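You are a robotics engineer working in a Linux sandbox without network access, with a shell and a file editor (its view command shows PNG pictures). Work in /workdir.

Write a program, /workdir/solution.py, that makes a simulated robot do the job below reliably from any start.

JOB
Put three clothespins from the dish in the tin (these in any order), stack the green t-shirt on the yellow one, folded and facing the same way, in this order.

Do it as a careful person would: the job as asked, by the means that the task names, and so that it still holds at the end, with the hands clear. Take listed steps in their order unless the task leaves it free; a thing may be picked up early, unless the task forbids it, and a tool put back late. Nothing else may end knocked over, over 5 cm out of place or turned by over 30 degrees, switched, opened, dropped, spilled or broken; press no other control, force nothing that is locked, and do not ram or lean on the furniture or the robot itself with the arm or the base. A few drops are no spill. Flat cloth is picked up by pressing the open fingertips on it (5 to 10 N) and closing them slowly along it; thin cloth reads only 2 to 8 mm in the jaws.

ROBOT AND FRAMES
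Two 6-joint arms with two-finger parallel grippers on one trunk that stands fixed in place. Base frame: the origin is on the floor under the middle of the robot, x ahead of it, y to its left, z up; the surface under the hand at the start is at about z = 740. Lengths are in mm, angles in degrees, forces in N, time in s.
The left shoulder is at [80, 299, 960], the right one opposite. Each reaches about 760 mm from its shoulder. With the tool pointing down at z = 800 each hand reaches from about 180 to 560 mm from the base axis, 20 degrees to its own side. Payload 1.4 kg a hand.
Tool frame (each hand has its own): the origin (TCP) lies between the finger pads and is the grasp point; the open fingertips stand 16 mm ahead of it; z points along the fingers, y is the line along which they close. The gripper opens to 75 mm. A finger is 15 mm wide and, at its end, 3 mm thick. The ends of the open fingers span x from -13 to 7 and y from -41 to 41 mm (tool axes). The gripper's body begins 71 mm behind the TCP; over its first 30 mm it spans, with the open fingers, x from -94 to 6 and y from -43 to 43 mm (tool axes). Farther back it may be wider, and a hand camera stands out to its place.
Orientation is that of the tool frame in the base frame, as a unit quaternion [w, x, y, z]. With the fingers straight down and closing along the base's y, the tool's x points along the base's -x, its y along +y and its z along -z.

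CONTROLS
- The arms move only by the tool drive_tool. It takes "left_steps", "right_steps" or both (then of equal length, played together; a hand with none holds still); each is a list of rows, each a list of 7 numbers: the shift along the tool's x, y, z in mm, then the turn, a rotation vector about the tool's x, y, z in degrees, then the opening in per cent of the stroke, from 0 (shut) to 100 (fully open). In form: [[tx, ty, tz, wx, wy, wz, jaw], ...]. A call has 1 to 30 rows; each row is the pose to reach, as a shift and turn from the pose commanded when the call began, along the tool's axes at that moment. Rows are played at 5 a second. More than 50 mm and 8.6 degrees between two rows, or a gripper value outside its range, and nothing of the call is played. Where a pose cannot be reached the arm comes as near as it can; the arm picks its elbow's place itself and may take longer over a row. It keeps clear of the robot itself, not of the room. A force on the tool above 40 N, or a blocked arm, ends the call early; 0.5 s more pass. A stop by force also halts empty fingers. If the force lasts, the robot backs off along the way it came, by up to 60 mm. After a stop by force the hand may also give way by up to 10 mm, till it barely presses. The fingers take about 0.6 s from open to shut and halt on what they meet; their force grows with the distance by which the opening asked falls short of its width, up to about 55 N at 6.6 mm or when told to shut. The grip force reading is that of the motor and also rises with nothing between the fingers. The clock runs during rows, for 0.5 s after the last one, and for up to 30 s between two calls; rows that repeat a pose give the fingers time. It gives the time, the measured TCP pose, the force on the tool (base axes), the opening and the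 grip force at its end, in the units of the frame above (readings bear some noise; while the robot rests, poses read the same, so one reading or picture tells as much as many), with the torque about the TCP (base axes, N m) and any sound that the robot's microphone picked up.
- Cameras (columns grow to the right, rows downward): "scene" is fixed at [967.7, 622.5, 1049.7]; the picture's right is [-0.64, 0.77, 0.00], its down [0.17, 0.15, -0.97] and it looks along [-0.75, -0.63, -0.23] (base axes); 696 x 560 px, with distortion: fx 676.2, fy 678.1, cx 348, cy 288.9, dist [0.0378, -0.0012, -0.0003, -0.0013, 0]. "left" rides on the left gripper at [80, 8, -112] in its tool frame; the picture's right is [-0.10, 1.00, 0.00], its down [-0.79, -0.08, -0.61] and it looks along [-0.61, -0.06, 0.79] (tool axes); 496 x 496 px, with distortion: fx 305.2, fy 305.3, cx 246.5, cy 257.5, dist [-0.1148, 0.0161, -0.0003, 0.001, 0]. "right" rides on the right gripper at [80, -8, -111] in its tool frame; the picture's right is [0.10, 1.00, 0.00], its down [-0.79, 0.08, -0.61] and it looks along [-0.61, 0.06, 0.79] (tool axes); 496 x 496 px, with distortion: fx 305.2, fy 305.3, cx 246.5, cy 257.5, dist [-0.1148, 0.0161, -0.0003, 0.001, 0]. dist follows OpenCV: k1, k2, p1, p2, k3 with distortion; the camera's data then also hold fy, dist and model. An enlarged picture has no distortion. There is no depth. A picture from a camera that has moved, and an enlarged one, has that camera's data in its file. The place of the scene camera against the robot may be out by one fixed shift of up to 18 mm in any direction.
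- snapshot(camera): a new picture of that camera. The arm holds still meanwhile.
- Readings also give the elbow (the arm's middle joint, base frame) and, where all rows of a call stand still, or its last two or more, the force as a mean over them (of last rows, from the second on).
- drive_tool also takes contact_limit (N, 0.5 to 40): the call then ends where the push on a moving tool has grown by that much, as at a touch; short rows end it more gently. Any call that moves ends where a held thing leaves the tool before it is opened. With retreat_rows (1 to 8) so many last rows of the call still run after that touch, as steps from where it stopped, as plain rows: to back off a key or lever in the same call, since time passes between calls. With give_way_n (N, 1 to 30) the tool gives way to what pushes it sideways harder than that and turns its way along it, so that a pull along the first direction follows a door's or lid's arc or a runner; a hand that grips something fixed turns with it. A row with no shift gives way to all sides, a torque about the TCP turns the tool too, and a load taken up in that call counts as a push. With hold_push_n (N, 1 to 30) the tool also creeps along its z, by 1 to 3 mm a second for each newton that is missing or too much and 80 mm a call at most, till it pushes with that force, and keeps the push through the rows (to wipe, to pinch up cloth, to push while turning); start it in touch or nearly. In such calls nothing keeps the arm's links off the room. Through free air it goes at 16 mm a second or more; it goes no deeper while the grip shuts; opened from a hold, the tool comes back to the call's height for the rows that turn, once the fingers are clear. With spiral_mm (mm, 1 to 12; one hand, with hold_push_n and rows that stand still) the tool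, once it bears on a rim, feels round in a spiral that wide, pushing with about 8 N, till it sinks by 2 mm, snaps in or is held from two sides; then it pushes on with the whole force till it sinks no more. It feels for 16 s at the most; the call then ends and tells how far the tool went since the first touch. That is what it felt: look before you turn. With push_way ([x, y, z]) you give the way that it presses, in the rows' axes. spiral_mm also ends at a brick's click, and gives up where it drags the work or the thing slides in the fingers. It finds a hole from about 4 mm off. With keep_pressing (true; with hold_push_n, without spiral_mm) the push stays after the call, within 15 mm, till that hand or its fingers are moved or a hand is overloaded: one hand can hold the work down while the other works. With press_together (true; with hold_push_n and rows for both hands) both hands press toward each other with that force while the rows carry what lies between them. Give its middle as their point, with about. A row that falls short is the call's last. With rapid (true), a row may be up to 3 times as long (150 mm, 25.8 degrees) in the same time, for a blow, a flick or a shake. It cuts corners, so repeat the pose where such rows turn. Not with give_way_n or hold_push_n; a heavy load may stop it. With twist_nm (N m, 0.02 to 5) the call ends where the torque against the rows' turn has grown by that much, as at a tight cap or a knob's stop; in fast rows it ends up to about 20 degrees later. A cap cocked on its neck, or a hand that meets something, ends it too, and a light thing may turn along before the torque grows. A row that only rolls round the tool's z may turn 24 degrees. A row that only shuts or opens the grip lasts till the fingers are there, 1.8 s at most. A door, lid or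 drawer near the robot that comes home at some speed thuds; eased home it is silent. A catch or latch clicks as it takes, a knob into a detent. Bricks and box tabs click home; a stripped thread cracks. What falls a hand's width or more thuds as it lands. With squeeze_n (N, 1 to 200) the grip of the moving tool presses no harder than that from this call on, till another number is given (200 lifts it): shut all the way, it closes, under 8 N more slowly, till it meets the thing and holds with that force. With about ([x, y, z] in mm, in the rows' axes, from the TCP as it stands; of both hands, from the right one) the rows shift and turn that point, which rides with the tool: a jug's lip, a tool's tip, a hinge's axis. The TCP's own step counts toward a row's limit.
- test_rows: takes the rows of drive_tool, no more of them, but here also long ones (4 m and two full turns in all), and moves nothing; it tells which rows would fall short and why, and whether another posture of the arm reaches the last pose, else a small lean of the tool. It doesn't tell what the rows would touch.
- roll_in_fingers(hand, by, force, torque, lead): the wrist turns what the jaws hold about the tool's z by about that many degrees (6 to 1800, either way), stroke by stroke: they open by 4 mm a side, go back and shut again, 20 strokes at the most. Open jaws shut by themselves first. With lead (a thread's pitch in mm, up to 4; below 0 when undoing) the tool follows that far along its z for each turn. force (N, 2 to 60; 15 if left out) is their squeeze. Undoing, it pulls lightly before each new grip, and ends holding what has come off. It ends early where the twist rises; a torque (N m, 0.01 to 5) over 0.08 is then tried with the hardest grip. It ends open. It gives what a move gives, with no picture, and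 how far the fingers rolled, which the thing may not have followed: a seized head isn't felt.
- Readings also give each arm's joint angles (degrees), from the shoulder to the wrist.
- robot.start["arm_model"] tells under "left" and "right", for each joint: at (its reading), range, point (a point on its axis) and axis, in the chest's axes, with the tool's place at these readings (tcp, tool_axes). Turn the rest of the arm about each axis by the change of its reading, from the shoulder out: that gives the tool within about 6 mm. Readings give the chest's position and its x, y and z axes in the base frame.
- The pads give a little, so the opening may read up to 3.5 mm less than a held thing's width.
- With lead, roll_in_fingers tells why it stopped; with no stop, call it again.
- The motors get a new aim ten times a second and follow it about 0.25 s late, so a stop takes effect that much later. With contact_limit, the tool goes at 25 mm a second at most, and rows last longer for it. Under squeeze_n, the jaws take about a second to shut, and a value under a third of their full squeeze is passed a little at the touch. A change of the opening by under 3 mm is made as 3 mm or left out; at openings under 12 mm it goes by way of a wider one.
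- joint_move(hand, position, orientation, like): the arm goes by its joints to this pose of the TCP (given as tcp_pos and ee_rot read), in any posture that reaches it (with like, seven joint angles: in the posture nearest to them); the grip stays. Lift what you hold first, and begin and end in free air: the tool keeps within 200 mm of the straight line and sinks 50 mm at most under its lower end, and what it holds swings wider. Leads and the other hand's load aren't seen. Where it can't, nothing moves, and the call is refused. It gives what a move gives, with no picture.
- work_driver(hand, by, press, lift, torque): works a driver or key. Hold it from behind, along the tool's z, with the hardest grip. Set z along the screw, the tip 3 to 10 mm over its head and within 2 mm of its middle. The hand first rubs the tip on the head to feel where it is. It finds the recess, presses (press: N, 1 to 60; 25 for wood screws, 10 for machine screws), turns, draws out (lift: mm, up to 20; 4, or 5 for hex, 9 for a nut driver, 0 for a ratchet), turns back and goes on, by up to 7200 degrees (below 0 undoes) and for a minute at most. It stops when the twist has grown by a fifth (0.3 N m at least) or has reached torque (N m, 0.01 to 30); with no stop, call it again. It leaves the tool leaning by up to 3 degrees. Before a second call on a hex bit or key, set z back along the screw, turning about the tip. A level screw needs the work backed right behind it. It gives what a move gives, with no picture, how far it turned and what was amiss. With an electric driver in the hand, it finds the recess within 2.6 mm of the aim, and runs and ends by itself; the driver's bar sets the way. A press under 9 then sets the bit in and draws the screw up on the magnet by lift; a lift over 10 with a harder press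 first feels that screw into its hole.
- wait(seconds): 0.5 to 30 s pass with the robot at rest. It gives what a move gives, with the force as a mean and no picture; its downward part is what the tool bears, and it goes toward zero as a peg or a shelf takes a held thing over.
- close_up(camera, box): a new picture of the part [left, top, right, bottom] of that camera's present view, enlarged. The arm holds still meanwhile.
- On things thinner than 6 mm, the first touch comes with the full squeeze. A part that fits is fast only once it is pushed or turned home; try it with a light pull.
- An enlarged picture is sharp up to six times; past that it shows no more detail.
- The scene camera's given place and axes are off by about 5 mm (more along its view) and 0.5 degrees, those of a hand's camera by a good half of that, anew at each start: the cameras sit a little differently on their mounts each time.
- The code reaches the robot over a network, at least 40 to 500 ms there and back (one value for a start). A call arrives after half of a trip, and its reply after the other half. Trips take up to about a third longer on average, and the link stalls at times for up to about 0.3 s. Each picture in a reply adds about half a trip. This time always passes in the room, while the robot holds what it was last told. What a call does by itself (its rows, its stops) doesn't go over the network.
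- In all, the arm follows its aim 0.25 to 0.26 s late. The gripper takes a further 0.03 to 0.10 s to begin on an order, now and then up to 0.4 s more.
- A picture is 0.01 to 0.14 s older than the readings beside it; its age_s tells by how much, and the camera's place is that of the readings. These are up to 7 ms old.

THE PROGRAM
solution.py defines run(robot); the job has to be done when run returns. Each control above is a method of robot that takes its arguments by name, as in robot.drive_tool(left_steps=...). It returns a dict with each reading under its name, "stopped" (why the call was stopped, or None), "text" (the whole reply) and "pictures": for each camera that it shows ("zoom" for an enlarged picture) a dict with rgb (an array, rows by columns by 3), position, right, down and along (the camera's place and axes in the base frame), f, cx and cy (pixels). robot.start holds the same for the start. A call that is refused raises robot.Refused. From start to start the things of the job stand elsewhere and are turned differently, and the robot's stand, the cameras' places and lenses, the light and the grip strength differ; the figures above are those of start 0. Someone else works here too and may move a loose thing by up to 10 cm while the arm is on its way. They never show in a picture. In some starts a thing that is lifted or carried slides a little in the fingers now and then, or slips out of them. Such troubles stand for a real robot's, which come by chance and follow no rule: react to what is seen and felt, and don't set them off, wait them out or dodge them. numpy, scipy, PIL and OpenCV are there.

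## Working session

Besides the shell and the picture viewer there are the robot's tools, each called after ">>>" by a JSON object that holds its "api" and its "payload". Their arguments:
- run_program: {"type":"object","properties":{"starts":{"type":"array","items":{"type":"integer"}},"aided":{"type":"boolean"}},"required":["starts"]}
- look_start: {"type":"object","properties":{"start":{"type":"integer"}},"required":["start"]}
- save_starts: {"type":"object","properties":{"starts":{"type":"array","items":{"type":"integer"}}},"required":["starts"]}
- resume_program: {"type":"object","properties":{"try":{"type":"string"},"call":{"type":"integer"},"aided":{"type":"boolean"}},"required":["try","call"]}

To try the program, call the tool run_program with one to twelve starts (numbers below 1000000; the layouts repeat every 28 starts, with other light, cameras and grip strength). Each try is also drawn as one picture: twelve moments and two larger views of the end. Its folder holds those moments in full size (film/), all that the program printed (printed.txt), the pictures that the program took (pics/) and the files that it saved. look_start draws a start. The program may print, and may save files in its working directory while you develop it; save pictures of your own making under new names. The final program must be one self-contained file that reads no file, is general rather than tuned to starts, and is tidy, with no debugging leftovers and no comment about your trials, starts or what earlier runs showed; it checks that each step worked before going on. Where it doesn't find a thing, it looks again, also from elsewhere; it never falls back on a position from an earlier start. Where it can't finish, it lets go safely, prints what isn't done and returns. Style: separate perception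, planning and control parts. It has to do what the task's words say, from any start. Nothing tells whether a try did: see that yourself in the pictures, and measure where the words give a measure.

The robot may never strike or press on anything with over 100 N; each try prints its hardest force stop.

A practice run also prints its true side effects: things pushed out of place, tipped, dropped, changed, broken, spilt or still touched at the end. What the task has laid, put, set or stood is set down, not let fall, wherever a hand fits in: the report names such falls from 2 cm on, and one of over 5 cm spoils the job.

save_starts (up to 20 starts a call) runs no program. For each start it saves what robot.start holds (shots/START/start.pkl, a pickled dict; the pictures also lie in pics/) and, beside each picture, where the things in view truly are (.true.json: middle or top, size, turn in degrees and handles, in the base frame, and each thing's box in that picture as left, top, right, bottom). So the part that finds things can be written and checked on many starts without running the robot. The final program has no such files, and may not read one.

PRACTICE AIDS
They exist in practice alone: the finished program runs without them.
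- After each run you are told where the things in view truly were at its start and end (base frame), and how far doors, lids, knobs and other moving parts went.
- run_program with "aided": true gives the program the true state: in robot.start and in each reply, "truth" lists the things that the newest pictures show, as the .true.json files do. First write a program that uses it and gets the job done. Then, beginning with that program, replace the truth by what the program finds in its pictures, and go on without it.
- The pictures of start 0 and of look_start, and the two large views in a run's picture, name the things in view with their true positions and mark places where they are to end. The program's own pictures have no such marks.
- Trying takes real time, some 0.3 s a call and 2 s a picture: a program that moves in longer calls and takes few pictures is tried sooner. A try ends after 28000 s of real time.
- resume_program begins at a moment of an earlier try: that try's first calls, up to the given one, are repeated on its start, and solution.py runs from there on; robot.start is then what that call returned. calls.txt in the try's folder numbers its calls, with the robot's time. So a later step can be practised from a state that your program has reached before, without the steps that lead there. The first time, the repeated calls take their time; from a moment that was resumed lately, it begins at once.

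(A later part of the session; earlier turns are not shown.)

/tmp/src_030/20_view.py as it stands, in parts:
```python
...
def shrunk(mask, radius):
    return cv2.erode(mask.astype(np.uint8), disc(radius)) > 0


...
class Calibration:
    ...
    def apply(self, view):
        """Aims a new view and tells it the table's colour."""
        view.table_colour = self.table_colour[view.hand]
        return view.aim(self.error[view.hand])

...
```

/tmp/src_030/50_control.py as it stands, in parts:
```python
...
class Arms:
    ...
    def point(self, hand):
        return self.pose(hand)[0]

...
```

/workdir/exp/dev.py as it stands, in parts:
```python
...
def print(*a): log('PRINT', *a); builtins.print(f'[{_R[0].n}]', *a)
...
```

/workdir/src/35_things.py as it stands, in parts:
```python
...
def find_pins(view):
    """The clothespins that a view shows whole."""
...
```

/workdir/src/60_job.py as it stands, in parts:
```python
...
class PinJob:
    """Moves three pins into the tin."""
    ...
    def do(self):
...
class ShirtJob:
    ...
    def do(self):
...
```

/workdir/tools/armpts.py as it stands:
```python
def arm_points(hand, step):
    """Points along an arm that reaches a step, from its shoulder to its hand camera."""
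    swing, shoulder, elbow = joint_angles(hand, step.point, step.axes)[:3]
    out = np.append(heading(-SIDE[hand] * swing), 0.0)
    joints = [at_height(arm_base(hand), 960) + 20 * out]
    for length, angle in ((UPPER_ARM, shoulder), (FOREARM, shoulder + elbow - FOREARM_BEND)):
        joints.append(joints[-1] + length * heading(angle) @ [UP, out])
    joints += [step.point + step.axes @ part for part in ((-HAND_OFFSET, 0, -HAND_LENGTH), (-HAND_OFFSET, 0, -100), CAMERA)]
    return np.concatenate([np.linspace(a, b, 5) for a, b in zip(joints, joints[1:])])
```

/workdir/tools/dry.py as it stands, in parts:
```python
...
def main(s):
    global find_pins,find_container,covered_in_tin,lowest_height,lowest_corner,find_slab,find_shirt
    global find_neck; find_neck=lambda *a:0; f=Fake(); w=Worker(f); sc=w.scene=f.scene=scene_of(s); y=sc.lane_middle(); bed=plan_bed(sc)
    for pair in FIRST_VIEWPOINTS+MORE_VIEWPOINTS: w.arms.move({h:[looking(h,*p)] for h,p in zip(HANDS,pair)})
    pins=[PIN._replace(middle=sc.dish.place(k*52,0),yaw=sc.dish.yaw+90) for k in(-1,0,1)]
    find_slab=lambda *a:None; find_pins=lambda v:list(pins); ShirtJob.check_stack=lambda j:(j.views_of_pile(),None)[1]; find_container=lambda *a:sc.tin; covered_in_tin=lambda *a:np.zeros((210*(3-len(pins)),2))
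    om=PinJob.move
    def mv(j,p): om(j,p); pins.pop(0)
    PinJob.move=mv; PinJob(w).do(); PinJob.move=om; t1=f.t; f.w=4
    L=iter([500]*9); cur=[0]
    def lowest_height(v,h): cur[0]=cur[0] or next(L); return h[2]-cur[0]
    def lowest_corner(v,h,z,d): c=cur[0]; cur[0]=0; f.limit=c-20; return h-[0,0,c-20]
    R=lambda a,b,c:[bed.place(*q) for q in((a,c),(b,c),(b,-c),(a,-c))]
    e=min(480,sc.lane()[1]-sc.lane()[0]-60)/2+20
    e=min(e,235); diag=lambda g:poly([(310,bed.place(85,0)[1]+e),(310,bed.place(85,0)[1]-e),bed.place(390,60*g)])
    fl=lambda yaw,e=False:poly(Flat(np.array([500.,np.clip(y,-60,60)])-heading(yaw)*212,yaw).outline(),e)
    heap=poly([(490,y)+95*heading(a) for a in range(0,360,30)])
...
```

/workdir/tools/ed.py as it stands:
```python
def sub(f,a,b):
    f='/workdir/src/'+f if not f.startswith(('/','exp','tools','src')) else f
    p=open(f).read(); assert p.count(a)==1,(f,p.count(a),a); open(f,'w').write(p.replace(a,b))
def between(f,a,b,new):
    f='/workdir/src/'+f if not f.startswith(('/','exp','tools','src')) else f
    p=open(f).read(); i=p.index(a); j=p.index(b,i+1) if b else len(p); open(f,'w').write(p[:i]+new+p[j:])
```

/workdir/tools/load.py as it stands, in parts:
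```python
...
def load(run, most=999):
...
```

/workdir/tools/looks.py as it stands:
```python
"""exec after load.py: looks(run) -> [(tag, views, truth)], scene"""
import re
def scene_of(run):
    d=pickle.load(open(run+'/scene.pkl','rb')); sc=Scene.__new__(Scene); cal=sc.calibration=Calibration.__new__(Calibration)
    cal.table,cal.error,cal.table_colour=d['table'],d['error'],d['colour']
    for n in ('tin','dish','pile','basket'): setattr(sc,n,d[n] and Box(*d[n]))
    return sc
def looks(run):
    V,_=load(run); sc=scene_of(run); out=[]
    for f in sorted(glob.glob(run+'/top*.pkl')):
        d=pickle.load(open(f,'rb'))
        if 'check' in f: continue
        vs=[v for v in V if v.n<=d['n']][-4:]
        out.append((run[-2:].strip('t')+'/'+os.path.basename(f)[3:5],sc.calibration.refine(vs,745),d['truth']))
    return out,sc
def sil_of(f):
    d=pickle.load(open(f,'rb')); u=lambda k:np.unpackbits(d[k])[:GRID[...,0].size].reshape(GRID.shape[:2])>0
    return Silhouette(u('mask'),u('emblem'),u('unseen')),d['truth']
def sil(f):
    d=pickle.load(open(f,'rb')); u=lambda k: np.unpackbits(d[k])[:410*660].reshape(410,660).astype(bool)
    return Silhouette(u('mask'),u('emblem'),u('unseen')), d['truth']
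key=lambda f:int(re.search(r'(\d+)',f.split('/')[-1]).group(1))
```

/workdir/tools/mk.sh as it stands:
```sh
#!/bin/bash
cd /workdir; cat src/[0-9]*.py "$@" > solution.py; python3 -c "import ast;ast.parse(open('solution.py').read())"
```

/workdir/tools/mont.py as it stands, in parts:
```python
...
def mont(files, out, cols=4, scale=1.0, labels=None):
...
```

```bash
cd /workdir; python3 - <<'E'
exec(open('tools/ed.py').read())
sub('tools/dry.py','''    om=PinJob.move
    def mv(j,p): om(j,p); pins.pop(0)
    PinJob.move=mv; PinJob(w).do(); PinJob.move=om;''','''    om=PinJob.put_in; globals()['overhang_in_hand']=lambda v:-10.
    def mv(j,p): om(j,p); pins.pop(0)
    PinJob.put_in=mv; PinJob(w).do(); PinJob.put_in=om;''')
E
timeout 500 python3 tools/dry.py 0 1 4 2>&1 | cut -c1-150 | sort | uniq -c | sort -rn | head -20; tools/mk.sh exp/dev.py; rm -rf /tmp/src_031; cp -r src /tmp/src_031
```

```text
     27   hit mv/put_in {135}
     18   hit do/pick_up {168}
      1 start 4 pins 94 all 571 [None, 'corner', 'sleeves', 'diagonal', 'corner', 'corner', 'sleeves', 'hem']
      1 start 1 pins 96 all 535 [None, 'corner', 'sleeves', 'diagonal', 'corner', 'corner', 'sleeves', 'hem']
      1 start 0 pins 93 all 551 [None, 'corner', 'sleeves', 'diagonal', 'corner', 'diagonal', 'sleeves', 'hem']
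      1   pinch spread [None, 'corner', 'sleeves'] {'left': (array([320.9, 167.9]), 113), 'right': (array([610.2, -93.2]), 27)}
      1   pinch spread [None, 'corner', 'sleeves', 'diagonal', 'corner', 'diagonal'] {'left': (array([293. ,  78.5]), 30), 'right': (array([ 621.4, -242.5]), 
      1   pinch spread [None, 'corner', 'sleeves', 'diagonal', 'corner', 'corner', 'sleeves'] {'left': (array([320.9, 167.9]), 113), 'right': (array([610.2, -
      1   pinch hang_up [None, 'corner', 'sleeves', 'diagonal', 'corner'] {'left': (array([ 350.3, -248.2]), 136)}
      1   pinch fold_in [] {'right': (array([ 385.1, -229.1]), 117)}
      1   edge fold_over/let_go left [298.4 -97.4 852.7] [ 68.8  56.2  54.3  80.7 131.4 104.8]
      1   arms turn_onto_pile/let_go 159
      1   arms stack/turn_onto_pile 160
      1   arms press_and_close/shut 153
      1   arms pinch/press_and_close 155
```

>>> {"api": "run_program", "payload": {"starts": [56,58,61,62,63,65,67,68,70,71,75,76], "aided": false}}

```text
start 56: the program ran to its end; ended at 557 s after 346 calls; force stops 0; side effects: none; picture: runs/031_start56/film.png
truly, at the start (base frame, mm): clothespin middle [500.0, 284.0, 752.0], turned -91.0 degrees; wash tin top [382.0, 228.0, 744.0], turned -84.0 degrees; clothespin middle [552.0, 283.0, 752.0], turned -91.0 degrees; clothespin middle [604.0, 283.0, 752.0], turned -91.0 degrees; green t-shirt middle [490.0, -33.0, 775.0], its own corners (two of the hem, then the upper outer ends) [[483.0, -77.0, 741.0], [463.0, -27.0, 742.0], [481.0, 82.0, 741.0], [548.0, -73.0, 741.0]], the middle of its top edge [491.0, -4.0, 796.0], 18% lying open; tin middle [382.0, 228.0, 762.0], turned -84.0 degrees; dish middle [552.0, 283.0, 744.0], turned -91.0 degrees
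truly, at the end (base frame, mm): clothespin middle [379.0, 257.0, 752.0], turned 6.0 degrees; clothespin middle [382.0, 200.0, 752.0], turned 6.0 degrees; clothespin middle [380.0, 230.0, 752.0], turned 7.0 degrees; green t-shirt middle [446.0, -407.0, 798.0], its own corners (two of the hem, then the upper outer ends) [[493.0, -362.0, 790.0], [529.0, -468.0, 790.0], [514.0, -449.0, 791.0], [503.0, -407.0, 799.0]], the middle of its top edge [560.0, -392.0, 783.0], 27% lying open; folded yellow t-shirt middle [458.0, -398.0, 771.0], turned -81.0 degrees; folded blue t-shirt middle [457.0, -392.0, 750.0], turned -82.0 degrees; tin middle [382.0, 228.0, 762.0], turned -84.0 degrees; dish middle [552.0, 284.0, 744.0], turned -91.0 degrees

start 58: the program ran to its end; ended at 1116 s after 644 calls; force stops 0; side effects: none; picture: runs/031_start58/film.png
truly, at the start (base frame, mm): clothespin middle [611.0, 236.0, 752.0], turned -110.0 degrees; wash tin top [376.0, 273.0, 744.0], turned -86.0 degrees; clothespin middle [562.0, 254.0, 752.0], turned -110.0 degrees; clothespin middle [513.0, 271.0, 752.0], turned -110.0 degrees; green t-shirt middle [493.0, -11.0, 772.0], its own corners (two of the hem, then the upper outer ends) [[414.0, -16.0, 741.0], [486.0, -7.0, 741.0], [542.0, -109.0, 741.0], [438.0, 66.0, 741.0]], the middle of its top edge [577.0, -33.0, 745.0], 20% lying open; tin middle [376.0, 273.0, 762.0], turned -86.0 degrees; folded yellow t-shirt middle [442.0, -362.0, 771.0], turned -90.0 degrees
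truly, at the end (base frame, mm): clothespin middle [373.0, 297.0, 752.0], turned 3.0 degrees; clothespin middle [633.0, 225.0, 752.0], turned -110.0 degrees; green t-shirt middle [436.0, -354.0, 797.0], its own corners (two of the hem, then the upper outer ends) [[512.0, -339.0, 796.0], [494.0, -395.0, 790.0], [492.0, -409.0, 790.0], [509.0, -318.0, 801.0]], the middle of its top edge [548.0, -355.0, 771.0], 28% lying open; folded yellow t-shirt middle [428.0, -364.0, 771.0], turned -87.0 degrees; tin middle [376.0, 273.0, 762.0], turned -86.0 degrees; folded blue t-shirt middle [431.0, -362.0, 750.0], turned -89.0 degrees; dish middle [588.0, 242.0, 744.0], turned -110.0 degrees
[62] Trying again: a clothespin is not where it was.
[69] Trying again: a clothespin is not where it was.
[76] Trying again: a clothespin is not where it was.
[84] Trying again: a clothespin is not where it was.
[91] Trying again: a clothespin is not where it was.
[98] Trying again: a clothespin is not where it was.
[106] Trying again: a clothespin is not where it was.
[113] Trying again: a clothespin is not where it was.
[120] Trying again: a clothespin is not where it was.
[128] Trying again: a clothespin is not where it was.
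[135] Trying again: a clothespin is not where it was.
[142] Trying again: a clothespin is not where it was.
[150] Trying again: a clothespin is not where it was.
[155] Not done: not all three clothespins are seen in the tin.
[369] Folding again: the green t-shirt is not square.

start 61: the program ran to its end; ended at 652 s after 321 calls; force stops 0; side effects: none; picture: runs/031_start61/film.png
truly, at the start (base frame, mm): clothespin middle [508.0, 284.0, 752.0], turned -98.0 degrees; wash tin top [385.0, 227.0, 744.0], turned -98.0 degrees; clothespin middle [559.0, 277.0, 752.0], turned -98.0 degrees; clothespin middle [610.0, 269.0, 752.0], turned -98.0 degrees; green t-shirt middle [490.0, -33.0, 775.0], its own corners (two of the hem, then the upper outer ends) [[483.0, -77.0, 741.0], [463.0, -27.0, 742.0], [481.0, 82.0, 741.0], [548.0, -73.0, 741.0]], the middle of its top edge [491.0, -4.0, 796.0], 18% lying open; tin middle [385.0, 227.0, 762.0], turned -98.0 degrees; dish middle [559.0, 277.0, 744.0], turned -98.0 degrees
truly, at the end (base frame, mm): clothespin middle [370.0, 201.0, 752.0], turned 170.0 degrees; clothespin middle [385.0, 254.0, 752.0], turned 172.0 degrees; clothespin middle [394.0, 227.0, 752.0], turned -8.0 degrees; green t-shirt middle [436.0, -411.0, 797.0], its own corners (two of the hem, then the upper outer ends) [[499.0, -392.0, 792.0], [506.0, -482.0, 787.0], [489.0, -420.0, 787.0], [503.0, -354.0, 795.0]], the middle of its top edge [552.0, -436.0, 783.0], 29% lying open; folded yellow t-shirt middle [448.0, -408.0, 771.0], turned -97.0 degrees; folded blue t-shirt middle [447.0, -413.0, 750.0], turned -98.0 degrees; tin middle [383.0, 227.0, 762.0], turned -98.0 degrees; dish middle [568.0, 275.0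, 744.0], turned -98.0 degrees

start 62: the program ran to its end; ended at 745 s after 461 calls; force stops 0; side effects: none; picture: runs/031_start62/film.png
truly, at the start (base frame, mm): clothespin middle [519.0, 342.0, 752.0], turned -95.0 degrees; wash tin top [389.0, 347.0, 744.0], turned -91.0 degrees; clothespin middle [571.0, 338.0, 752.0], turned -95.0 degrees; clothespin middle [623.0, 333.0, 752.0], turned -95.0 degrees; green t-shirt middle [490.0, 93.0, 775.0], its own corners (two of the hem, then the upper outer ends) [[497.0, 137.0, 741.0], [517.0, 87.0, 742.0], [499.0, -23.0, 741.0], [432.0, 132.0, 741.0]], the middle of its top edge [489.0, 63.0, 797.0], 18% lying open; tin middle [389.0, 347.0, 762.0], turned -91.0 degrees; folded yellow t-shirt middle [433.0, -295.0, 771.0], turned -89.0 degrees; folded blue t-shirt middle [432.0, -292.0, 750.0], turned -91.0 degrees
truly, at the end (base frame, mm): clothespin middle [388.0, 320.0, 752.0], turned 179.0 degrees; clothespin middle [390.0, 376.0, 752.0], turned 0.0 degrees; clothespin middle [387.0, 350.0, 752.0], turned 178.0 degrees; green t-shirt middle [420.0, -291.0, 795.0], its own corners (two of the hem, then the upper outer ends) [[473.0, -256.0, 784.0], [493.0, -341.0, 787.0], [490.0, -302.0, 783.0], [479.0, -242.0, 786.0]], the middle of its top edge [544.0, -269.0, 783.0], 31% lying open; tin middle [389.0, 347.0, 762.0], turned -91.0 degrees; folded yellow t-shirt middle [433.0, -295.0, 771.0], turned -89.0 degrees; folded blue t-shirt middle [432.0, -292.0, 750.0], turned -91.0 degrees; dish middle [575.0, 337.0, 744.0], turned -95.0 degrees
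[58] Trying again: the hand holds no clothespin.
[265] Folding again: the green t-shirt is not folded to the pile's size.

start 63: the program ran to its end; ended at 504 s after 282 calls; force stops 0; side effects: none; picture: runs/031_start63/film.png
truly, at the start (base frame, mm): clothespin middle [614.0, 397.0, 752.0], turned -76.0 degrees; wash tin top [381.0, 329.0, 744.0], turned -95.0 degrees; clothespin middle [564.0, 384.0, 752.0], turned -76.0 degrees; clothespin middle [513.0, 372.0, 752.0], turned -76.0 degrees; green t-shirt middle [490.0, 67.0, 775.0], its own corners (two of the hem, then the upper outer ends) [[483.0, 23.0, 741.0], [463.0, 73.0, 742.0], [481.0, 182.0, 741.0], [548.0, 27.0, 741.0]], the middle of its top edge [491.0, 96.0, 796.0], 18% lying open; tin middle [381.0, 329.0, 762.0], turned -95.0 degrees; folded yellow t-shirt middle [433.0, -295.0, 771.0], turned -89.0 degrees; folded blue t-shirt middle [432.0, -292.0, 750.0], turned -91.0 degrees; dish middle [564.0, 384.0, 744.0], turned -76.0 degrees
truly, at the end (base frame, mm): clothespin middle [381.0, 305.0, 752.0], turned -3.0 degrees; clothespin middle [382.0, 359.0, 752.0], turned -5.0 degrees; clothespin middle [386.0, 330.0, 752.0], turned -4.0 degrees; green t-shirt middle [428.0, -302.0, 796.0], its own corners (two of the hem, then the upper outer ends) [[464.0, -258.0, 786.0], [476.0, -387.0, 789.0], [498.0, -335.0, 783.0], [497.0, -323.0, 799.0]], the middle of its top edge [553.0, -293.0, 774.0], 30% lying open; folded yellow t-shirt middle [433.0, -295.0, 771.0], turned -89.0 degrees; tin middle [381.0, 329.0, 762.0], turned -95.0 degrees; folded blue t-shirt middle [432.0, -292.0, 750.0], turned -91.0 degrees; dish middle [565.0, 385.0, 744.0], turned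 -76.0 degrees

start 65: the program ran to its end; ended at 832 s after 510 calls; force stops 0; side effects: none; picture: runs/031_start65/film.png
truly, at the start (base frame, mm): clothespin middle [605.0, 306.0, 752.0], turned -118.0 degrees; wash tin top [380.0, 391.0, 744.0], turned -90.0 degrees; clothespin middle [559.0, 331.0, 752.0], turned -118.0 degrees; clothespin middle [513.0, 355.0, 752.0], turned -118.0 degrees; green t-shirt middle [490.0, 93.0, 775.0], its own corners (two of the hem, then the upper outer ends) [[497.0, 137.0, 741.0], [517.0, 87.0, 742.0], [499.0, -23.0, 741.0], [432.0, 132.0, 741.0]], the middle of its top edge [489.0, 63.0, 797.0], 18% lying open; tin middle [380.0, 391.0, 762.0], turned -90.0 degrees; dish middle [559.0, 331.0, 744.0], turned -118.0 degrees; folded yellow t-shirt middle [433.0, -295.0, 771.0], turned -89.0 degrees; folded blue t-shirt middle [432.0, -292.0, 750.0], turned -91.0 degrees
truly, at the end (base frame, mm): clothespin middle [380.0, 365.0, 752.0], turned -179.0 degrees; clothespin middle [382.0, 418.0, 752.0], turned 180.0 degrees; clothespin middle [385.0, 392.0, 752.0], turned 179.0 degrees; green t-shirt middle [420.0, -290.0, 794.0], its own corners (two of the hem, then the upper outer ends) [[466.0, -243.0, 796.0], [489.0, -349.0, 788.0], [503.0, -334.0, 783.0], [485.0, -235.0, 788.0]], the middle of its top edge [545.0, -277.0, 783.0], 32% lying open; tin middle [380.0, 391.0, 762.0], turned -90.0 degrees; folded yellow t-shirt middle [433.0, -295.0, 771.0], turned -89.0 degrees; folded blue t-shirt middle [432.0, -292.0, 750.0], turned -91.0 degrees; dish middle [569.0, 324.0, 744.0], turned -118.0 degrees
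[311] Folding again: the green t-shirt is not square.

start 67: the program ran to its end; ended at 577 s after 344 calls; force stops 0; side effects: none; picture: runs/031_start67/film.png
truly, at the start (base frame, mm): clothespin middle [595.0, 370.0, 752.0], turned -93.0 degrees; wash tin top [380.0, 370.0, 744.0], turned -90.0 degrees; clothespin middle [491.0, 376.0, 752.0], turned -93.0 degrees; clothespin middle [543.0, 373.0, 752.0], turned -93.0 degrees; green t-shirt middle [490.0, 93.0, 775.0], its own corners (two of the hem, then the upper outer ends) [[497.0, 137.0, 741.0], [517.0, 87.0, 742.0], [499.0, -23.0, 741.0], [432.0, 132.0, 741.0]], the middle of its top edge [489.0, 63.0, 797.0], 18% lying open; tin middle [380.0, 370.0, 762.0], turned -90.0 degrees; dish middle [543.0, 373.0, 744.0], turned -93.0 degrees; folded yellow t-shirt middle [430.0, -270.0, 771.0], turned -86.0 degrees; folded blue t-shirt middle [430.0, -265.0, 750.0], turned -88.0 degrees
truly, at the end (base frame, mm): clothespin middle [378.0, 342.0, 752.0], turned 178.0 degrees; clothespin middle [377.0, 396.0, 752.0], turned -179.0 degrees; clothespin middle [381.0, 369.0, 752.0], turned 0.0 degrees; green t-shirt middle [425.0, -261.0, 797.0], its own corners (two of the hem, then the upper outer ends) [[478.0, -214.0, 790.0], [492.0, -310.0, 793.0], [470.0, -228.0, 788.0], [482.0, -194.0, 794.0]], the middle of its top edge [538.0, -261.0, 788.0], 28% lying open; tin middle [380.0, 370.0, 762.0], turned -90.0 degrees; folded yellow t-shirt middle [429.0, -270.0, 771.0], turned -85.0 degrees; folded blue t-shirt middle [430.0, -264.0, 750.0], turned -88.0 degrees; dish middle [559.0, 371.0, 744.0], turned -93.0 degrees

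start 68: the program ran to its end; ended at 699 s after 432 calls; force stops 0; side effects: none; picture: runs/031_start68/film.png
truly, at the start (base frame, mm): clothespin middle [560.0, 410.0, 752.0], turned -71.0 degrees; wash tin top [322.0, 383.0, 744.0], turned -69.0 degrees; clothespin middle [462.0, 376.0, 752.0], turned -71.0 degrees; clothespin middle [511.0, 393.0, 752.0], turned -71.0 degrees; green t-shirt middle [437.0, 121.0, 772.0], its own corners (two of the hem, then the upper outer ends) [[516.0, 125.0, 741.0], [444.0, 116.0, 741.0], [388.0, 219.0, 741.0], [492.0, 44.0, 741.0]], the middle of its top edge [353.0, 143.0, 745.0], 21% lying open; tin middle [322.0, 383.0, 762.0], turned -69.0 degrees; folded yellow t-shirt middle [376.0, -269.0, 771.0], turned -89.0 degrees; folded blue t-shirt middle [374.0, -266.0, 750.0], turned -92.0 degrees
truly, at the end (base frame, mm): clothespin middle [314.0, 410.0, 752.0], turned 22.0 degrees; clothespin middle [335.0, 358.0, 752.0], turned 18.0 degrees; clothespin middle [323.0, 384.0, 752.0], turned -158.0 degrees; green t-shirt middle [365.0, -273.0, 798.0], its own corners (two of the hem, then the upper outer ends) [[413.0, -236.0, 792.0], [436.0, -356.0, 789.0], [423.0, -303.0, 783.0], [414.0, -253.0, 795.0]], the middle of its top edge [485.0, -263.0, 783.0], 29% lying open; tin middle [322.0, 383.0, 762.0], turned -69.0 degrees; folded yellow t-shirt middle [376.0, -269.0, 771.0], turned -89.0 degrees; folded blue t-shirt middle [374.0, -266.0, 750.0], turned -92.0 degrees; dish middle [511.0, 393.0, 744.0], turned -71.0 degrees

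start 70: the program ran to its end; ended at 559 s after 312 calls; force stops 0; side effects: none; picture: runs/031_start70/film.png
truly, at the start (base frame, mm): clothespin middle [514.0, 254.0, 752.0], turned -95.0 degrees; wash tin top [376.0, 232.0, 744.0], turned -63.0 degrees; clothespin middle [566.0, 250.0, 752.0], turned -95.0 degrees; clothespin middle [618.0, 245.0, 752.0], turned -95.0 degrees; green t-shirt middle [490.0, -33.0, 775.0], its own corners (two of the hem, then the upper outer ends) [[483.0, -77.0, 741.0], [463.0, -27.0, 742.0], [481.0, 82.0, 741.0], [548.0, -73.0, 741.0]], the middle of its top edge [491.0, -4.0, 796.0], 18% lying open; tin middle [376.0, 232.0, 762.0], turned -63.0 degrees; dish middle [566.0, 250.0, 744.0], turned -95.0 degrees
truly, at the end (base frame, mm): clothespin middle [362.0, 254.0, 752.0], turned 27.0 degrees; clothespin middle [381.0, 231.0, 752.0], turned 26.0 degrees; green t-shirt middle [433.0, -391.0, 796.0], its own corners (two of the hem, then the upper outer ends) [[511.0, -374.0, 785.0], [492.0, -432.0, 786.0], [464.0, -444.0, 801.0], [494.0, -441.0, 796.0]], the middle of its top edge [553.0, -384.0, 780.0], 27% lying open; folded yellow t-shirt middle [435.0, -389.0, 771.0], turned -90.0 degrees; folded blue t-shirt middle [434.0, -389.0, 750.0], turned -91.0 degrees; tin middle [376.0, 232.0, 762.0], turned -63.0 degrees; dish middle [567.0, 250.0, 744.0], turned -95.0 degrees
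[43] Trying again: the hand holds no clothespin.

start 71: the program ran to its end; ended at 842 s after 493 calls; force stops 0; side effects: none; picture: runs/031_start71/film.png
truly, at the start (base frame, mm): clothespin middle [620.0, 131.0, 752.0], turned -97.0 degrees; wash tin top [390.0, 161.0, 744.0], turned -95.0 degrees; clothespin middle [568.0, 137.0, 752.0], turned -97.0 degrees; clothespin middle [517.0, 143.0, 752.0], turned -97.0 degrees; green t-shirt middle [487.0, -129.0, 772.0], its own corners (two of the hem, then the upper outer ends) [[566.0, -125.0, 741.0], [494.0, -134.0, 741.0], [438.0, -31.0, 741.0], [542.0, -206.0, 741.0]], the middle of its top edge [403.0, -107.0, 745.0], 21% lying open; tin middle [390.0, 161.0, 762.0], turned -95.0 degrees; dish middle [568.0, 137.0, 744.0], turned -97.0 degrees
truly, at the end (base frame, mm): clothespin middle [395.0, 188.0, 752.0], turned 175.0 degrees; clothespin middle [395.0, 160.0, 752.0], turned 175.0 degrees; green t-shirt middle [435.0, -488.0, 797.0], its own corners (two of the hem, then the upper outer ends) [[499.0, -437.0, 787.0], [516.0, -520.0, 786.0], [504.0, -536.0, 799.0], [509.0, -480.0, 802.0]], the middle of its top edge [554.0, -490.0, 783.0], 27% lying open; folded yellow t-shirt middle [447.0, -486.0, 771.0], turned -87.0 degrees; folded blue t-shirt middle [446.0, -487.0, 750.0], turned -87.0 degrees; tin middle [390.0, 161.0, 762.0], turned -95.0 degrees

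start 75: the program ran to its end; ended at 466 s after 265 calls; force stops 0; side effects: none; picture: runs/031_start75/film.png
truly, at the start (base frame, mm): clothespin middle [615.0, 293.0, 752.0], turned -90.0 degrees; wash tin top [379.0, 233.0, 744.0], turned -94.0 degrees; clothespin middle [511.0, 293.0, 752.0], turned -90.0 degrees; clothespin middle [563.0, 293.0, 752.0], turned -90.0 degrees; green t-shirt middle [487.0, -29.0, 772.0], its own corners (two of the hem, then the upper outer ends) [[566.0, -25.0, 741.0], [494.0, -34.0, 741.0], [438.0, 69.0, 741.0], [542.0, -106.0, 741.0]], the middle of its top edge [403.0, -7.0, 745.0], 21% lying open; tin middle [379.0, 233.0, 762.0], turned -94.0 degrees; dish middle [563.0, 293.0, 744.0], turned -90.0 degrees; folded yellow t-shirt middle [444.0, -356.0, 771.0], turned -95.0 degrees; folded blue t-shirt middle [442.0, -358.0, 750.0], turned -98.0 degrees
truly, at the end (base frame, mm): clothespin middle [373.0, 205.0, 752.0], turned -6.0 degrees; clothespin middle [376.0, 261.0, 752.0], turned -4.0 degrees; clothespin middle [375.0, 233.0, 752.0], turned -3.0 degrees; green t-shirt middle [440.0, -363.0, 796.0], its own corners (two of the hem, then the upper outer ends) [[508.0, -335.0, 785.0], [515.0, -441.0, 789.0], [516.0, -376.0, 786.0], [496.0, -350.0, 798.0]], the middle of its top edge [560.0, -341.0, 782.0], 30% lying open; folded yellow t-shirt middle [447.0, -360.0, 771.0], turned -92.0 degrees; folded blue t-shirt middle [446.0, -362.0, 750.0], turned -93.0 degrees; tin middle [379.0, 233.0, 762.0], turned -94.0 degrees; dish middle [578.0, 294.0, 744.0], turned -90.0 degrees

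start 76: the program ran to its end; ended at 1394 s after 746 calls; force stops 0; side effects: none; picture: runs/031_start76/film.png
truly, at the start (base frame, mm): clothespin middle [514.0, 229.0, 752.0], turned -79.0 degrees; wash tin top [366.0, 200.0, 744.0], turned -73.0 degrees; clothespin middle [616.0, 249.0, 752.0], turned -79.0 degrees; clothespin middle [565.0, 239.0, 752.0], turned -79.0 degrees; green t-shirt middle [490.0, -83.0, 775.0], its own corners (two of the hem, then the upper outer ends) [[483.0, -127.0, 741.0], [463.0, -77.0, 742.0], [480.0, 33.0, 741.0], [548.0, -123.0, 741.0]], the middle of its top edge [491.0, -53.0, 796.0], 18% lying open; tin middle [366.0, 200.0, 762.0], turned -73.0 degrees
truly, at the end (base frame, mm): clothespin middle [359.0, 224.0, 752.0], turned 18.0 degrees; wash tin top [366.0, 200.0, 744.0], turned -73.0 degrees; clothespin middle [374.0, 173.0, 752.0], turned -163.0 degrees; clothespin middle [368.0, 199.0, 752.0], turned -163.0 degrees; green t-shirt middle [442.0, -448.0, 796.0], its own corners (two of the hem, then the upper outer ends) [[499.0, -401.0, 789.0], [524.0, -517.0, 789.0], [521.0, -489.0, 791.0], [484.0, -421.0, 797.0]], the middle of its top edge [559.0, -439.0, 782.0], 29% lying open; folded yellow t-shirt middle [444.0, -441.0, 771.0], turned -86.0 degrees; folded blue t-shirt middle [445.0, -438.0, 750.0], turned -87.0 degrees; tin middle [366.0, 200.0, 762.0], turned -73.0 degrees; dish middle [574.0, 240.0, 744.0], turned -79.0 degrees
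[291] Folding again: the green t-shirt is not square.
```

```bash
cd /workdir; sed -n 14,84p runs/031_start58/log.txt | grep -v ^FIT | cut -c1-140; ls runs/031_start58/pics | grep left.png | sed -n 8,26p | tr '\n' ' '
```

```text
#19 t=42.6 real=133 view_over/view_from r6 L [333. 274. 965.] w75.0 F2 
INSIDE 0.0
#21 t=46.0 real=141 view_over/view_from r7 L [545. 257. 965.] w75.0 F9 
PINS [(array([564.1, 268.6]), 70), (array([620.6, 248.9]), 70), (array([679.9, 228.6]), 69)] []
#23 t=49.4 real=145 pick_up/aim_at r12 L [563. 270. 856.] w75.0 F2 
PINS [(array([571.8, 266.9]), 70)] []
#25 t=55.5 real=150 do/pick_up r23 L [571. 268. 789.] w39.0 F6 
#26 t=56.9 real=151 do/pick_up r4 L [571. 269. 766.] w39.0 F12 
#27 t=59.2 real=154 do/pick_up r8 L [571. 269. 768.] w15.1 F3 
PLACE [-27.   4.] 763.0 0
#28 t=63.1 real=158 do/pick_up r16 L [574. 268. 802.] w15.1 F11 
#29 t=66.0 real=162 do/pick_up r11 L [374. 299. 840.] w15.1 F3 
#31 t=69.5 real=170 put_in/find_tin r8 L [382. 342. 948.] w15.1 F3 
#33 t=71.8 real=174 put_in/find_tin r7 L [332. 273. 948.] w15.1 F3 
#35 t=74.1 real=177 put_in/find_tin r7 L [382. 202. 949.] w15.1 F2 
PLACE [-27. -17.] 763.0 -21.0
#37 t=78.8 real=188 do/put_in r11 L [356. 298. 782.] w15.1 F2 
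#38 t=80.0 real=190 do/put_in r3 L [356. 299. 763.] w15.1 F2 
#39 t=81.9 real=191 do/put_in r6 L [353. 299. 862.] w26.1 F3 
#40 t=83.8 real=192 view_over/view_from r6 L [333. 273. 964.] w74.9 F2 
INSIDE 1.23
#42 t=87.3 real=197 view_over/view_from r7 L [530. 256. 964.] w74.9 F8 
PINS [(array([551.7, 267.6]), 70), (array([659.6, 229.4]), 69)] []
#44 t=90.6 real=201 pick_up/aim_at r12 L [550. 268. 855.] w74.9 F4 
PINS [(array([524.3, 284.9]), 70)] []
#46 t=92.3 real=203 pick_up/aim_at r4 L [524. 285. 854.] w74.9 F4 
PINS [(array([627.3, 245.9]), 68), (array([524.3, 284.2]), 70)] []
#48 t=93.7 real=204 do/pick_up r2 L [526. 284. 791.] w40.4 F2 
#49 t=95.2 real=205 do/pick_up r4 L [525. 284. 764.] w40.4 F10 
#50 t=97.5 real=208 do/pick_up r8 L [523. 285. 765.] w14.8 F5 
PLACE [27.  4.] 763.0 0
#51 t=100.3 real=212 do/pick_up r10 L [524. 286. 799.] w14.8 F8 
#52 t=103.0 real=214 do/pick_up r10 L [378. 246. 839.] w14.8 F4 
PLACE [27. 11.] 763.0 7.0
#54 t=105.8 real=219 do/put_in r5 L [394. 246. 783.] w14.8 F1 
#55 t=107.1 real=220 do/put_in r3 L [393. 246. 764.] w14.8 F3 
#56 t=109.0 real=222 do/put_in r6 L [392. 246. 860.] w25.7 F3 
#57 t=110.9 real=223 view_over/view_from r6 L [338. 272. 965.] w75.0 F2 
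INSIDE 2.35
#59 t=114.5 real=227 view_over/view_from r7 L [520. 257. 964.] w75.0 F9 
PINS [(array([653.5, 228.7]), 70)] []
#61 t=118.9 real=231 pick_up/aim_at r17 L [649. 231. 860.] w75.0 F2 
PINS [] []
PRINT Trying again: a clothespin is not where it was.
#63 t=120.4 real=234 do/back_off r3 L [648. 232. 899.] w75.0 F2 R [ 300. -429. 1002.] w75.0 F3 
#64 t=124.5 real=237 view_over/view_from r17 L [332. 272. 966.] w75.0 F3 
INSIDE 2.35
#66 t=127.8 real=241 view_over/view_from r7 L [525. 255. 965.] w75.0 F10 
PINS [(array([655.7, 226.3]), 69)] []
#68 t=132.2 real=244 pick_up/aim_at r17 L [654. 228. 861.] w75.0 F6 
PINS [] []
PRINT Trying again: a clothespin is not where it was.
#70 t=133.7 real=246 do/back_off r3 L [654. 227. 902.] w75.0 F9 R [ 300. -430. 1003.] w75.0 F2 
#71 t=137.9 real=249 view_over/view_from r17 L [332. 272. 965.] w75.0 F2 
INSIDE 2.33
#73 t=141.3 real=256 view_over/view_from r7 L [530. 255. 964.] w75.0 F9 
PINS [(array([669.3, 226.8]), 69)] []
#75 t=145.7 real=260 pick_up/aim_at r17 L [662. 229. 862.] w75.0 F4 
PINS [] []
PRINT Trying again: a clothespin is not where it was.
#77 t=147.2 real=262 do/back_off r3 L [665. 229. 901.] w75.0 F4 R [ 300. -430. 1006.] w75.0 F4 
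#78 t=148.1 real=263 view_over/make_room r1 R [ 300. -431. 1000.] w75.0 F4 
#79 t=152.2 real=266 view_over/view_from r17 L [333. 272. 964.] w75.0 F0 
023_left.png 026_left.png 028_left.png 036_left.png 039_left.png 041_left.png 043_left.png 049_left.png 052_left.png 055_left.png 057_left.png 065_left.png 071_left.png 073_left.png 076_left.png 079_left.png 082_left.png 084_left.png 088_left.png 
```

```bash
cd /workdir; cat > /tmp/p58.py <<'E'
exec(open('/workdir/tools/load.py').read()); exec(open('/workdir/tools/looks.py').read())
R='runs/031_start58'; V,_=load(R,most=36); sc=scene_of(R); print(sc.calibration.error,sc.calibration.table, sc.dish)
ims=[];L=[]
for v in V:
    if v.hand=='left' and v.n in (20,22,24,30,43,45,47,60,62,69):
        sc.calibration.apply(v); im=v.rgb[...,::-1].copy(); c=v.clear; im[c&~shrunk(c,1)]=(0,255,0)
        ims.append(np.ascontiguousarray(im[::-1,::-1])); L.append(f"{v.n} {v.point.round()}")
        print(v.n,v.joints,[(p.middle) for p in find_pins(v)])
mont(ims,'v/t.png',5,0.8,L)
E
python3 /tmp/p58.py; sed -n 175,344p src/20_view.py
```

```text
{'left': array([-0.7,  8. , -0.2, -1.8, -0.8, -6.5]), 'right': array([-1.1,  0.7, -3.3, -2.2,  1.7, -3.8])} [ 274.4 1104.8    0.4] Box(middle=array([560., 256.]), yaw=np.float64(-20.0), size=(168.0, 108.0), top=748.0)
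20 [4.6, 9.6, 0.0, 97.3, 72.5, 90.0, 4.9] [array([510.4, 271.9]), array([558.1, 253.6]), array([605.7, 236.4])]
22 [4.6, 47.6, 0.0, 40.2, 75.0, 90.0, 4.8] [array([564.1, 268.6]), array([620.6, 248.9]), array([679.9, 228.6])]
24 [-1.5, 54.1, 0.0, 53.9, 64.1, 89.3, 68.4] [array([571.8, 266.9])]
30 [-0.6, 18.9, 0.0, 114.9, 38.2, 89.3, 3.1] []
43 [4.9, 45.7, 0.0, 43.5, 76.0, 89.9, 4.9] [array([551.7, 267.6]), array([659.6, 229.4])]
45 [-1.3, 50.2, 0.0, 61.4, 60.6, 89.2, 68.3] [array([524.3, 284.9])]
47 [-3.5, 43.5, 0.0, 73.6, 55.0, 89.2, 66.3] [array([627.3, 245.9]), array([524.3, 284.2])]
60 [4.9, 44.3, 0.0, 45.8, 76.6, 90.1, 5.0] [array([653.5, 228.7])]
62 [11.0, 55.4, 0.0, 55.9, 44.8, 90.5, -99.6] []
69 [11.2, 56.8, 0.0, 53.0, 46.2, 90.5, -99.6] []
TABLE_DEPTH = 830.0
EDGE_BANDS = {"near": (120.0, 400.0), "far": (680.0, 1500.0)}


class Sighting:
    """The outline of the dish (blue) or of the pile's top shirt (yellow) in one view."""

    def __init__(self, view, colour, mask):
        self.view, self.colour = view, colour
        hidden = grown(~view.clear | view.mask("green"), 4)
        hull = cv2.convexHull(outline_of(mask))[:, 0]
        self.rays = view.rays(hull)
        free = ~hidden[hull[:, 1], hull[:, 0]]
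        valid = free[(view.hit(self.rays, LANDMARKS[colour][1]) @ COMPASS.T).argmax(0)]
        self.valid = valid[:12] & valid[12:]

    def extents(self):
        """How far the thing reaches in each compass direction."""
        return np.min([(self.view.hit(self.rays, z) @ COMPASS.T).max(0) for z in LANDMARKS[self.colour]], axis=0)

    def middles(self):
        extents = self.extents()
        return (extents[:12] - extents[12:]) / 2

    def widths(self):
        extents = self.extents()
        return extents[:12] + extents[12:]


def sight(view, colour):
    """The dish or the yellow shirt in a view, told by colour and size."""
    mask = view.mask(colour)
    if colour == "blue":
        mask = (mask | (view.mask("red") & grown(mask, 6))) & ~grown(shrunk(view.mask("yellow"), 2), 25)
        mask = shrunk(grown(mask, 2), 2)
    for blob in blobs(grown(shrunk(mask, 1), 1), 300)[:3]:
        flat = view.hit(view.rays(outline_of(blob)), LANDMARKS[colour][1])
        area, middle = cv2.contourArea(flat.astype(np.float32)), flat.mean(0)
        least, most = (7000, 30000) if colour == "blue" else (14000, 70000)
        if least < area < most and 250 < middle[0] < 800:
            return Sighting(view, colour, blob)
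    return None


def table_edges(view):
    """Rays to the table's near and far edge, as far as the view shows them."""
    wood = view.mask("wood")
    rim = np.zeros(wood.shape, np.uint8)
    for blob in blobs(grown(shrunk(wood, 2), 2), 1500):
        cv2.polylines(rim, [outline_of(blob)], True, 1)
    rim[grown(~view.clear, 3)] = 0
    rows, columns = np.nonzero(rim)
    if len(rows) < 50:
        return {}
    rays = view.rays(np.column_stack([columns, rows]))
    flat = view.hit(rays, TABLE_Z)
    rng, edges = np.random.default_rng(0), {}
    for name, (least, most) in EDGE_BANDS.items():
        band = np.flatnonzero((flat[:, 0] > least) & (flat[:, 0] < most))
        if len(band) < 80:
            continue
        first, second = rng.choice(band, (2, 300))
        run = flat[first] - flat[second]
        lengthwise = (np.abs(run[:, 1]) > 120) & (np.abs(run[:, 0]) < 0.3 * np.abs(run[:, 1]))
        if not lengthwise.any():
            continue
        planes = np.cross(rays[first], rays[second])[lengthwise]
        planes /= np.linalg.norm(planes, axis=1, keepdims=True)
        offsets = planes @ rays.T * view.focal[0]
        beyond = np.minimum((offsets > 4).mean(1), (offsets < -4).mean(1))
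        support = (np.abs(offsets[:, band]) < 1.0) & (beyond < 0.04)[:, None]
        best = band[support[support.sum(1).argmax()]]
        if len(best) >= 80:
            best = best[np.argsort(flat[best, 1])]
            edges[name] = np.array([rays[part].mean(0) for part in np.array_split(best, 6)])
    return edges


class Calibration:
    """What is wrong with the hand cameras' read poses, found from the table's edges, dish and pile."""

    ERROR_SPREAD = np.array([4.0, 4.0, 4.0, 2.5, 2.5, 2.5])
    SLACK = 0.3
    BY_POSTURE = np.array([0.9, 1.5, 0.9])

    def __init__(self, views):
        self.error = {hand: np.zeros(6) for hand in HANDS}
        self.table = None       # near edge, far edge and turn
        self.sightings = [s for view in views for s in (sight(view, "blue"), sight(view, "yellow")) if s is not None]
        self.table_colour = {hand: np.median([v.table_colour for v in views if v.hand == hand], axis=0) for hand in HANDS}
        self._drop_partly_hidden()
        edges = [table_edges(view) for view in views]

        def misfit(x, scale):
            self.error = {"left": x[:6] * self.ERROR_SPREAD, "right": x[6:12] * self.ERROR_SPREAD}
            near = 260 + 100 * x[12]
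            self.table = np.array([near, near + TABLE_DEPTH + 5 * x[13], 6 * x[14]])
            parts = []
            for k, view in enumerate(views):
                view.aim(self.error[view.hand], x[15 + 3 * k:18 + 3 * k] * self.SLACK)
                parts.append(self._edge_misfit(view, edges[k]))
            for colour in LANDMARKS:
                group = [s for s in self.sightings if s.colour == colour]
                if len(group) > 1:
                    middles, valid = np.array([s.middles() for s in group]), np.array([s.valid for s in group])
                    mean = (middles * valid).sum(0) / np.maximum(valid.sum(0), 1)
                    parts.append((middles - mean)[valid] / 2.0)
            return np.concatenate([soft(np.concatenate(parts), scale), x])

        x = np.zeros(15 + 3 * len(views))
        for scale in (20.0, 4.0, 1.5):
            x = least_squares(misfit, x, args=(scale,), max_nfev=8).x
        self.residual = float(np.median(np.abs(misfit(x, 1.5)[:-len(x)])))

    def _drop_partly_hidden(self):
        for colour in LANDMARKS:
            group = [s for s in self.sightings if s.colour == colour]
            if len(group) > 2:
                widths = np.ma.array([s.widths() for s in group], mask=[~s.valid for s in group])
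                usual = np.ma.median(widths, axis=0).filled(1.0)
                for s in group:
                    s.valid &= np.abs(s.widths() / usual - 1) < 0.15

    def _edge_misfit(self, view, edges):
        """How far, in half pixels, the seen edges lie from the table's."""
        parts = [np.zeros(0)]
        for name, rays in edges.items():
            anchor = np.array([self.table[0 if name == "near" else 1], 0.0, TABLE_Z])
            plane = unit(np.cross(anchor - view.position, np.append(heading(90 + self.table[2]), 0.0)))
            parts.append(rays @ view.frame.T @ plane * view.focal[0] * 2)
        return np.concatenate(parts)

    def _known_edges(self, view):
        """The edges that a view shows about where the table's are; the basket's rim may look like one."""
        return {name: rays for name, rays in table_edges(view).items()
                if np.abs(self._edge_misfit(view, {name: rays})).mean() < 50}

    def apply(self, view):
        """Aims a new view and tells it the table's colour."""
        view.table_colour = self.table_colour[view.hand]
        return view.aim(self.error[view.hand])

    def refine(self, views, z=TABLE_Z):
        """Aims views of the table, each corrected by the table's edges and by the shirt's outline in the others."""
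        edges = [self._known_edges(self.apply(view)) for view in views]
        pairs = list(permutations([Outline(view) for view in views], 2)) if len(views) > 1 else []

        def misfit(x, scale, shared):
            for view, slack in zip(views, x.reshape(-1, 3)):
                view.aim(self.error[view.hand], slack * self.BY_POSTURE)
            parts = [self._edge_misfit(view, seen) / 2 for view, seen in zip(views, edges)]
            parts += [other.distances(one.points(z)[seen]) / 8 for (one, other), seen in zip(pairs, shared)]
            return np.concatenate([soft(np.concatenate(parts), scale), x])

        x = np.zeros(3 * len(views))
        for scale in (5.0, 1.0):
            shared = [sample(other.view, other.inner, one.points(z)) for one, other in pairs]
            x = least_squares(misfit, x, args=(scale, shared), max_nfev=8).x
            misfit(x, scale, shared)
        return views

    def near_edge(self, y):
        return self.table[0] - y * np.tan(np.radians(self.table[2]))


def soft(residuals, scale):
    """Residuals whose squares grow only slowly past scale, so that outliers count little."""
    return np.sign(residuals) * scale * np.sqrt(np.log1p((residuals / scale) ** 2))
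```

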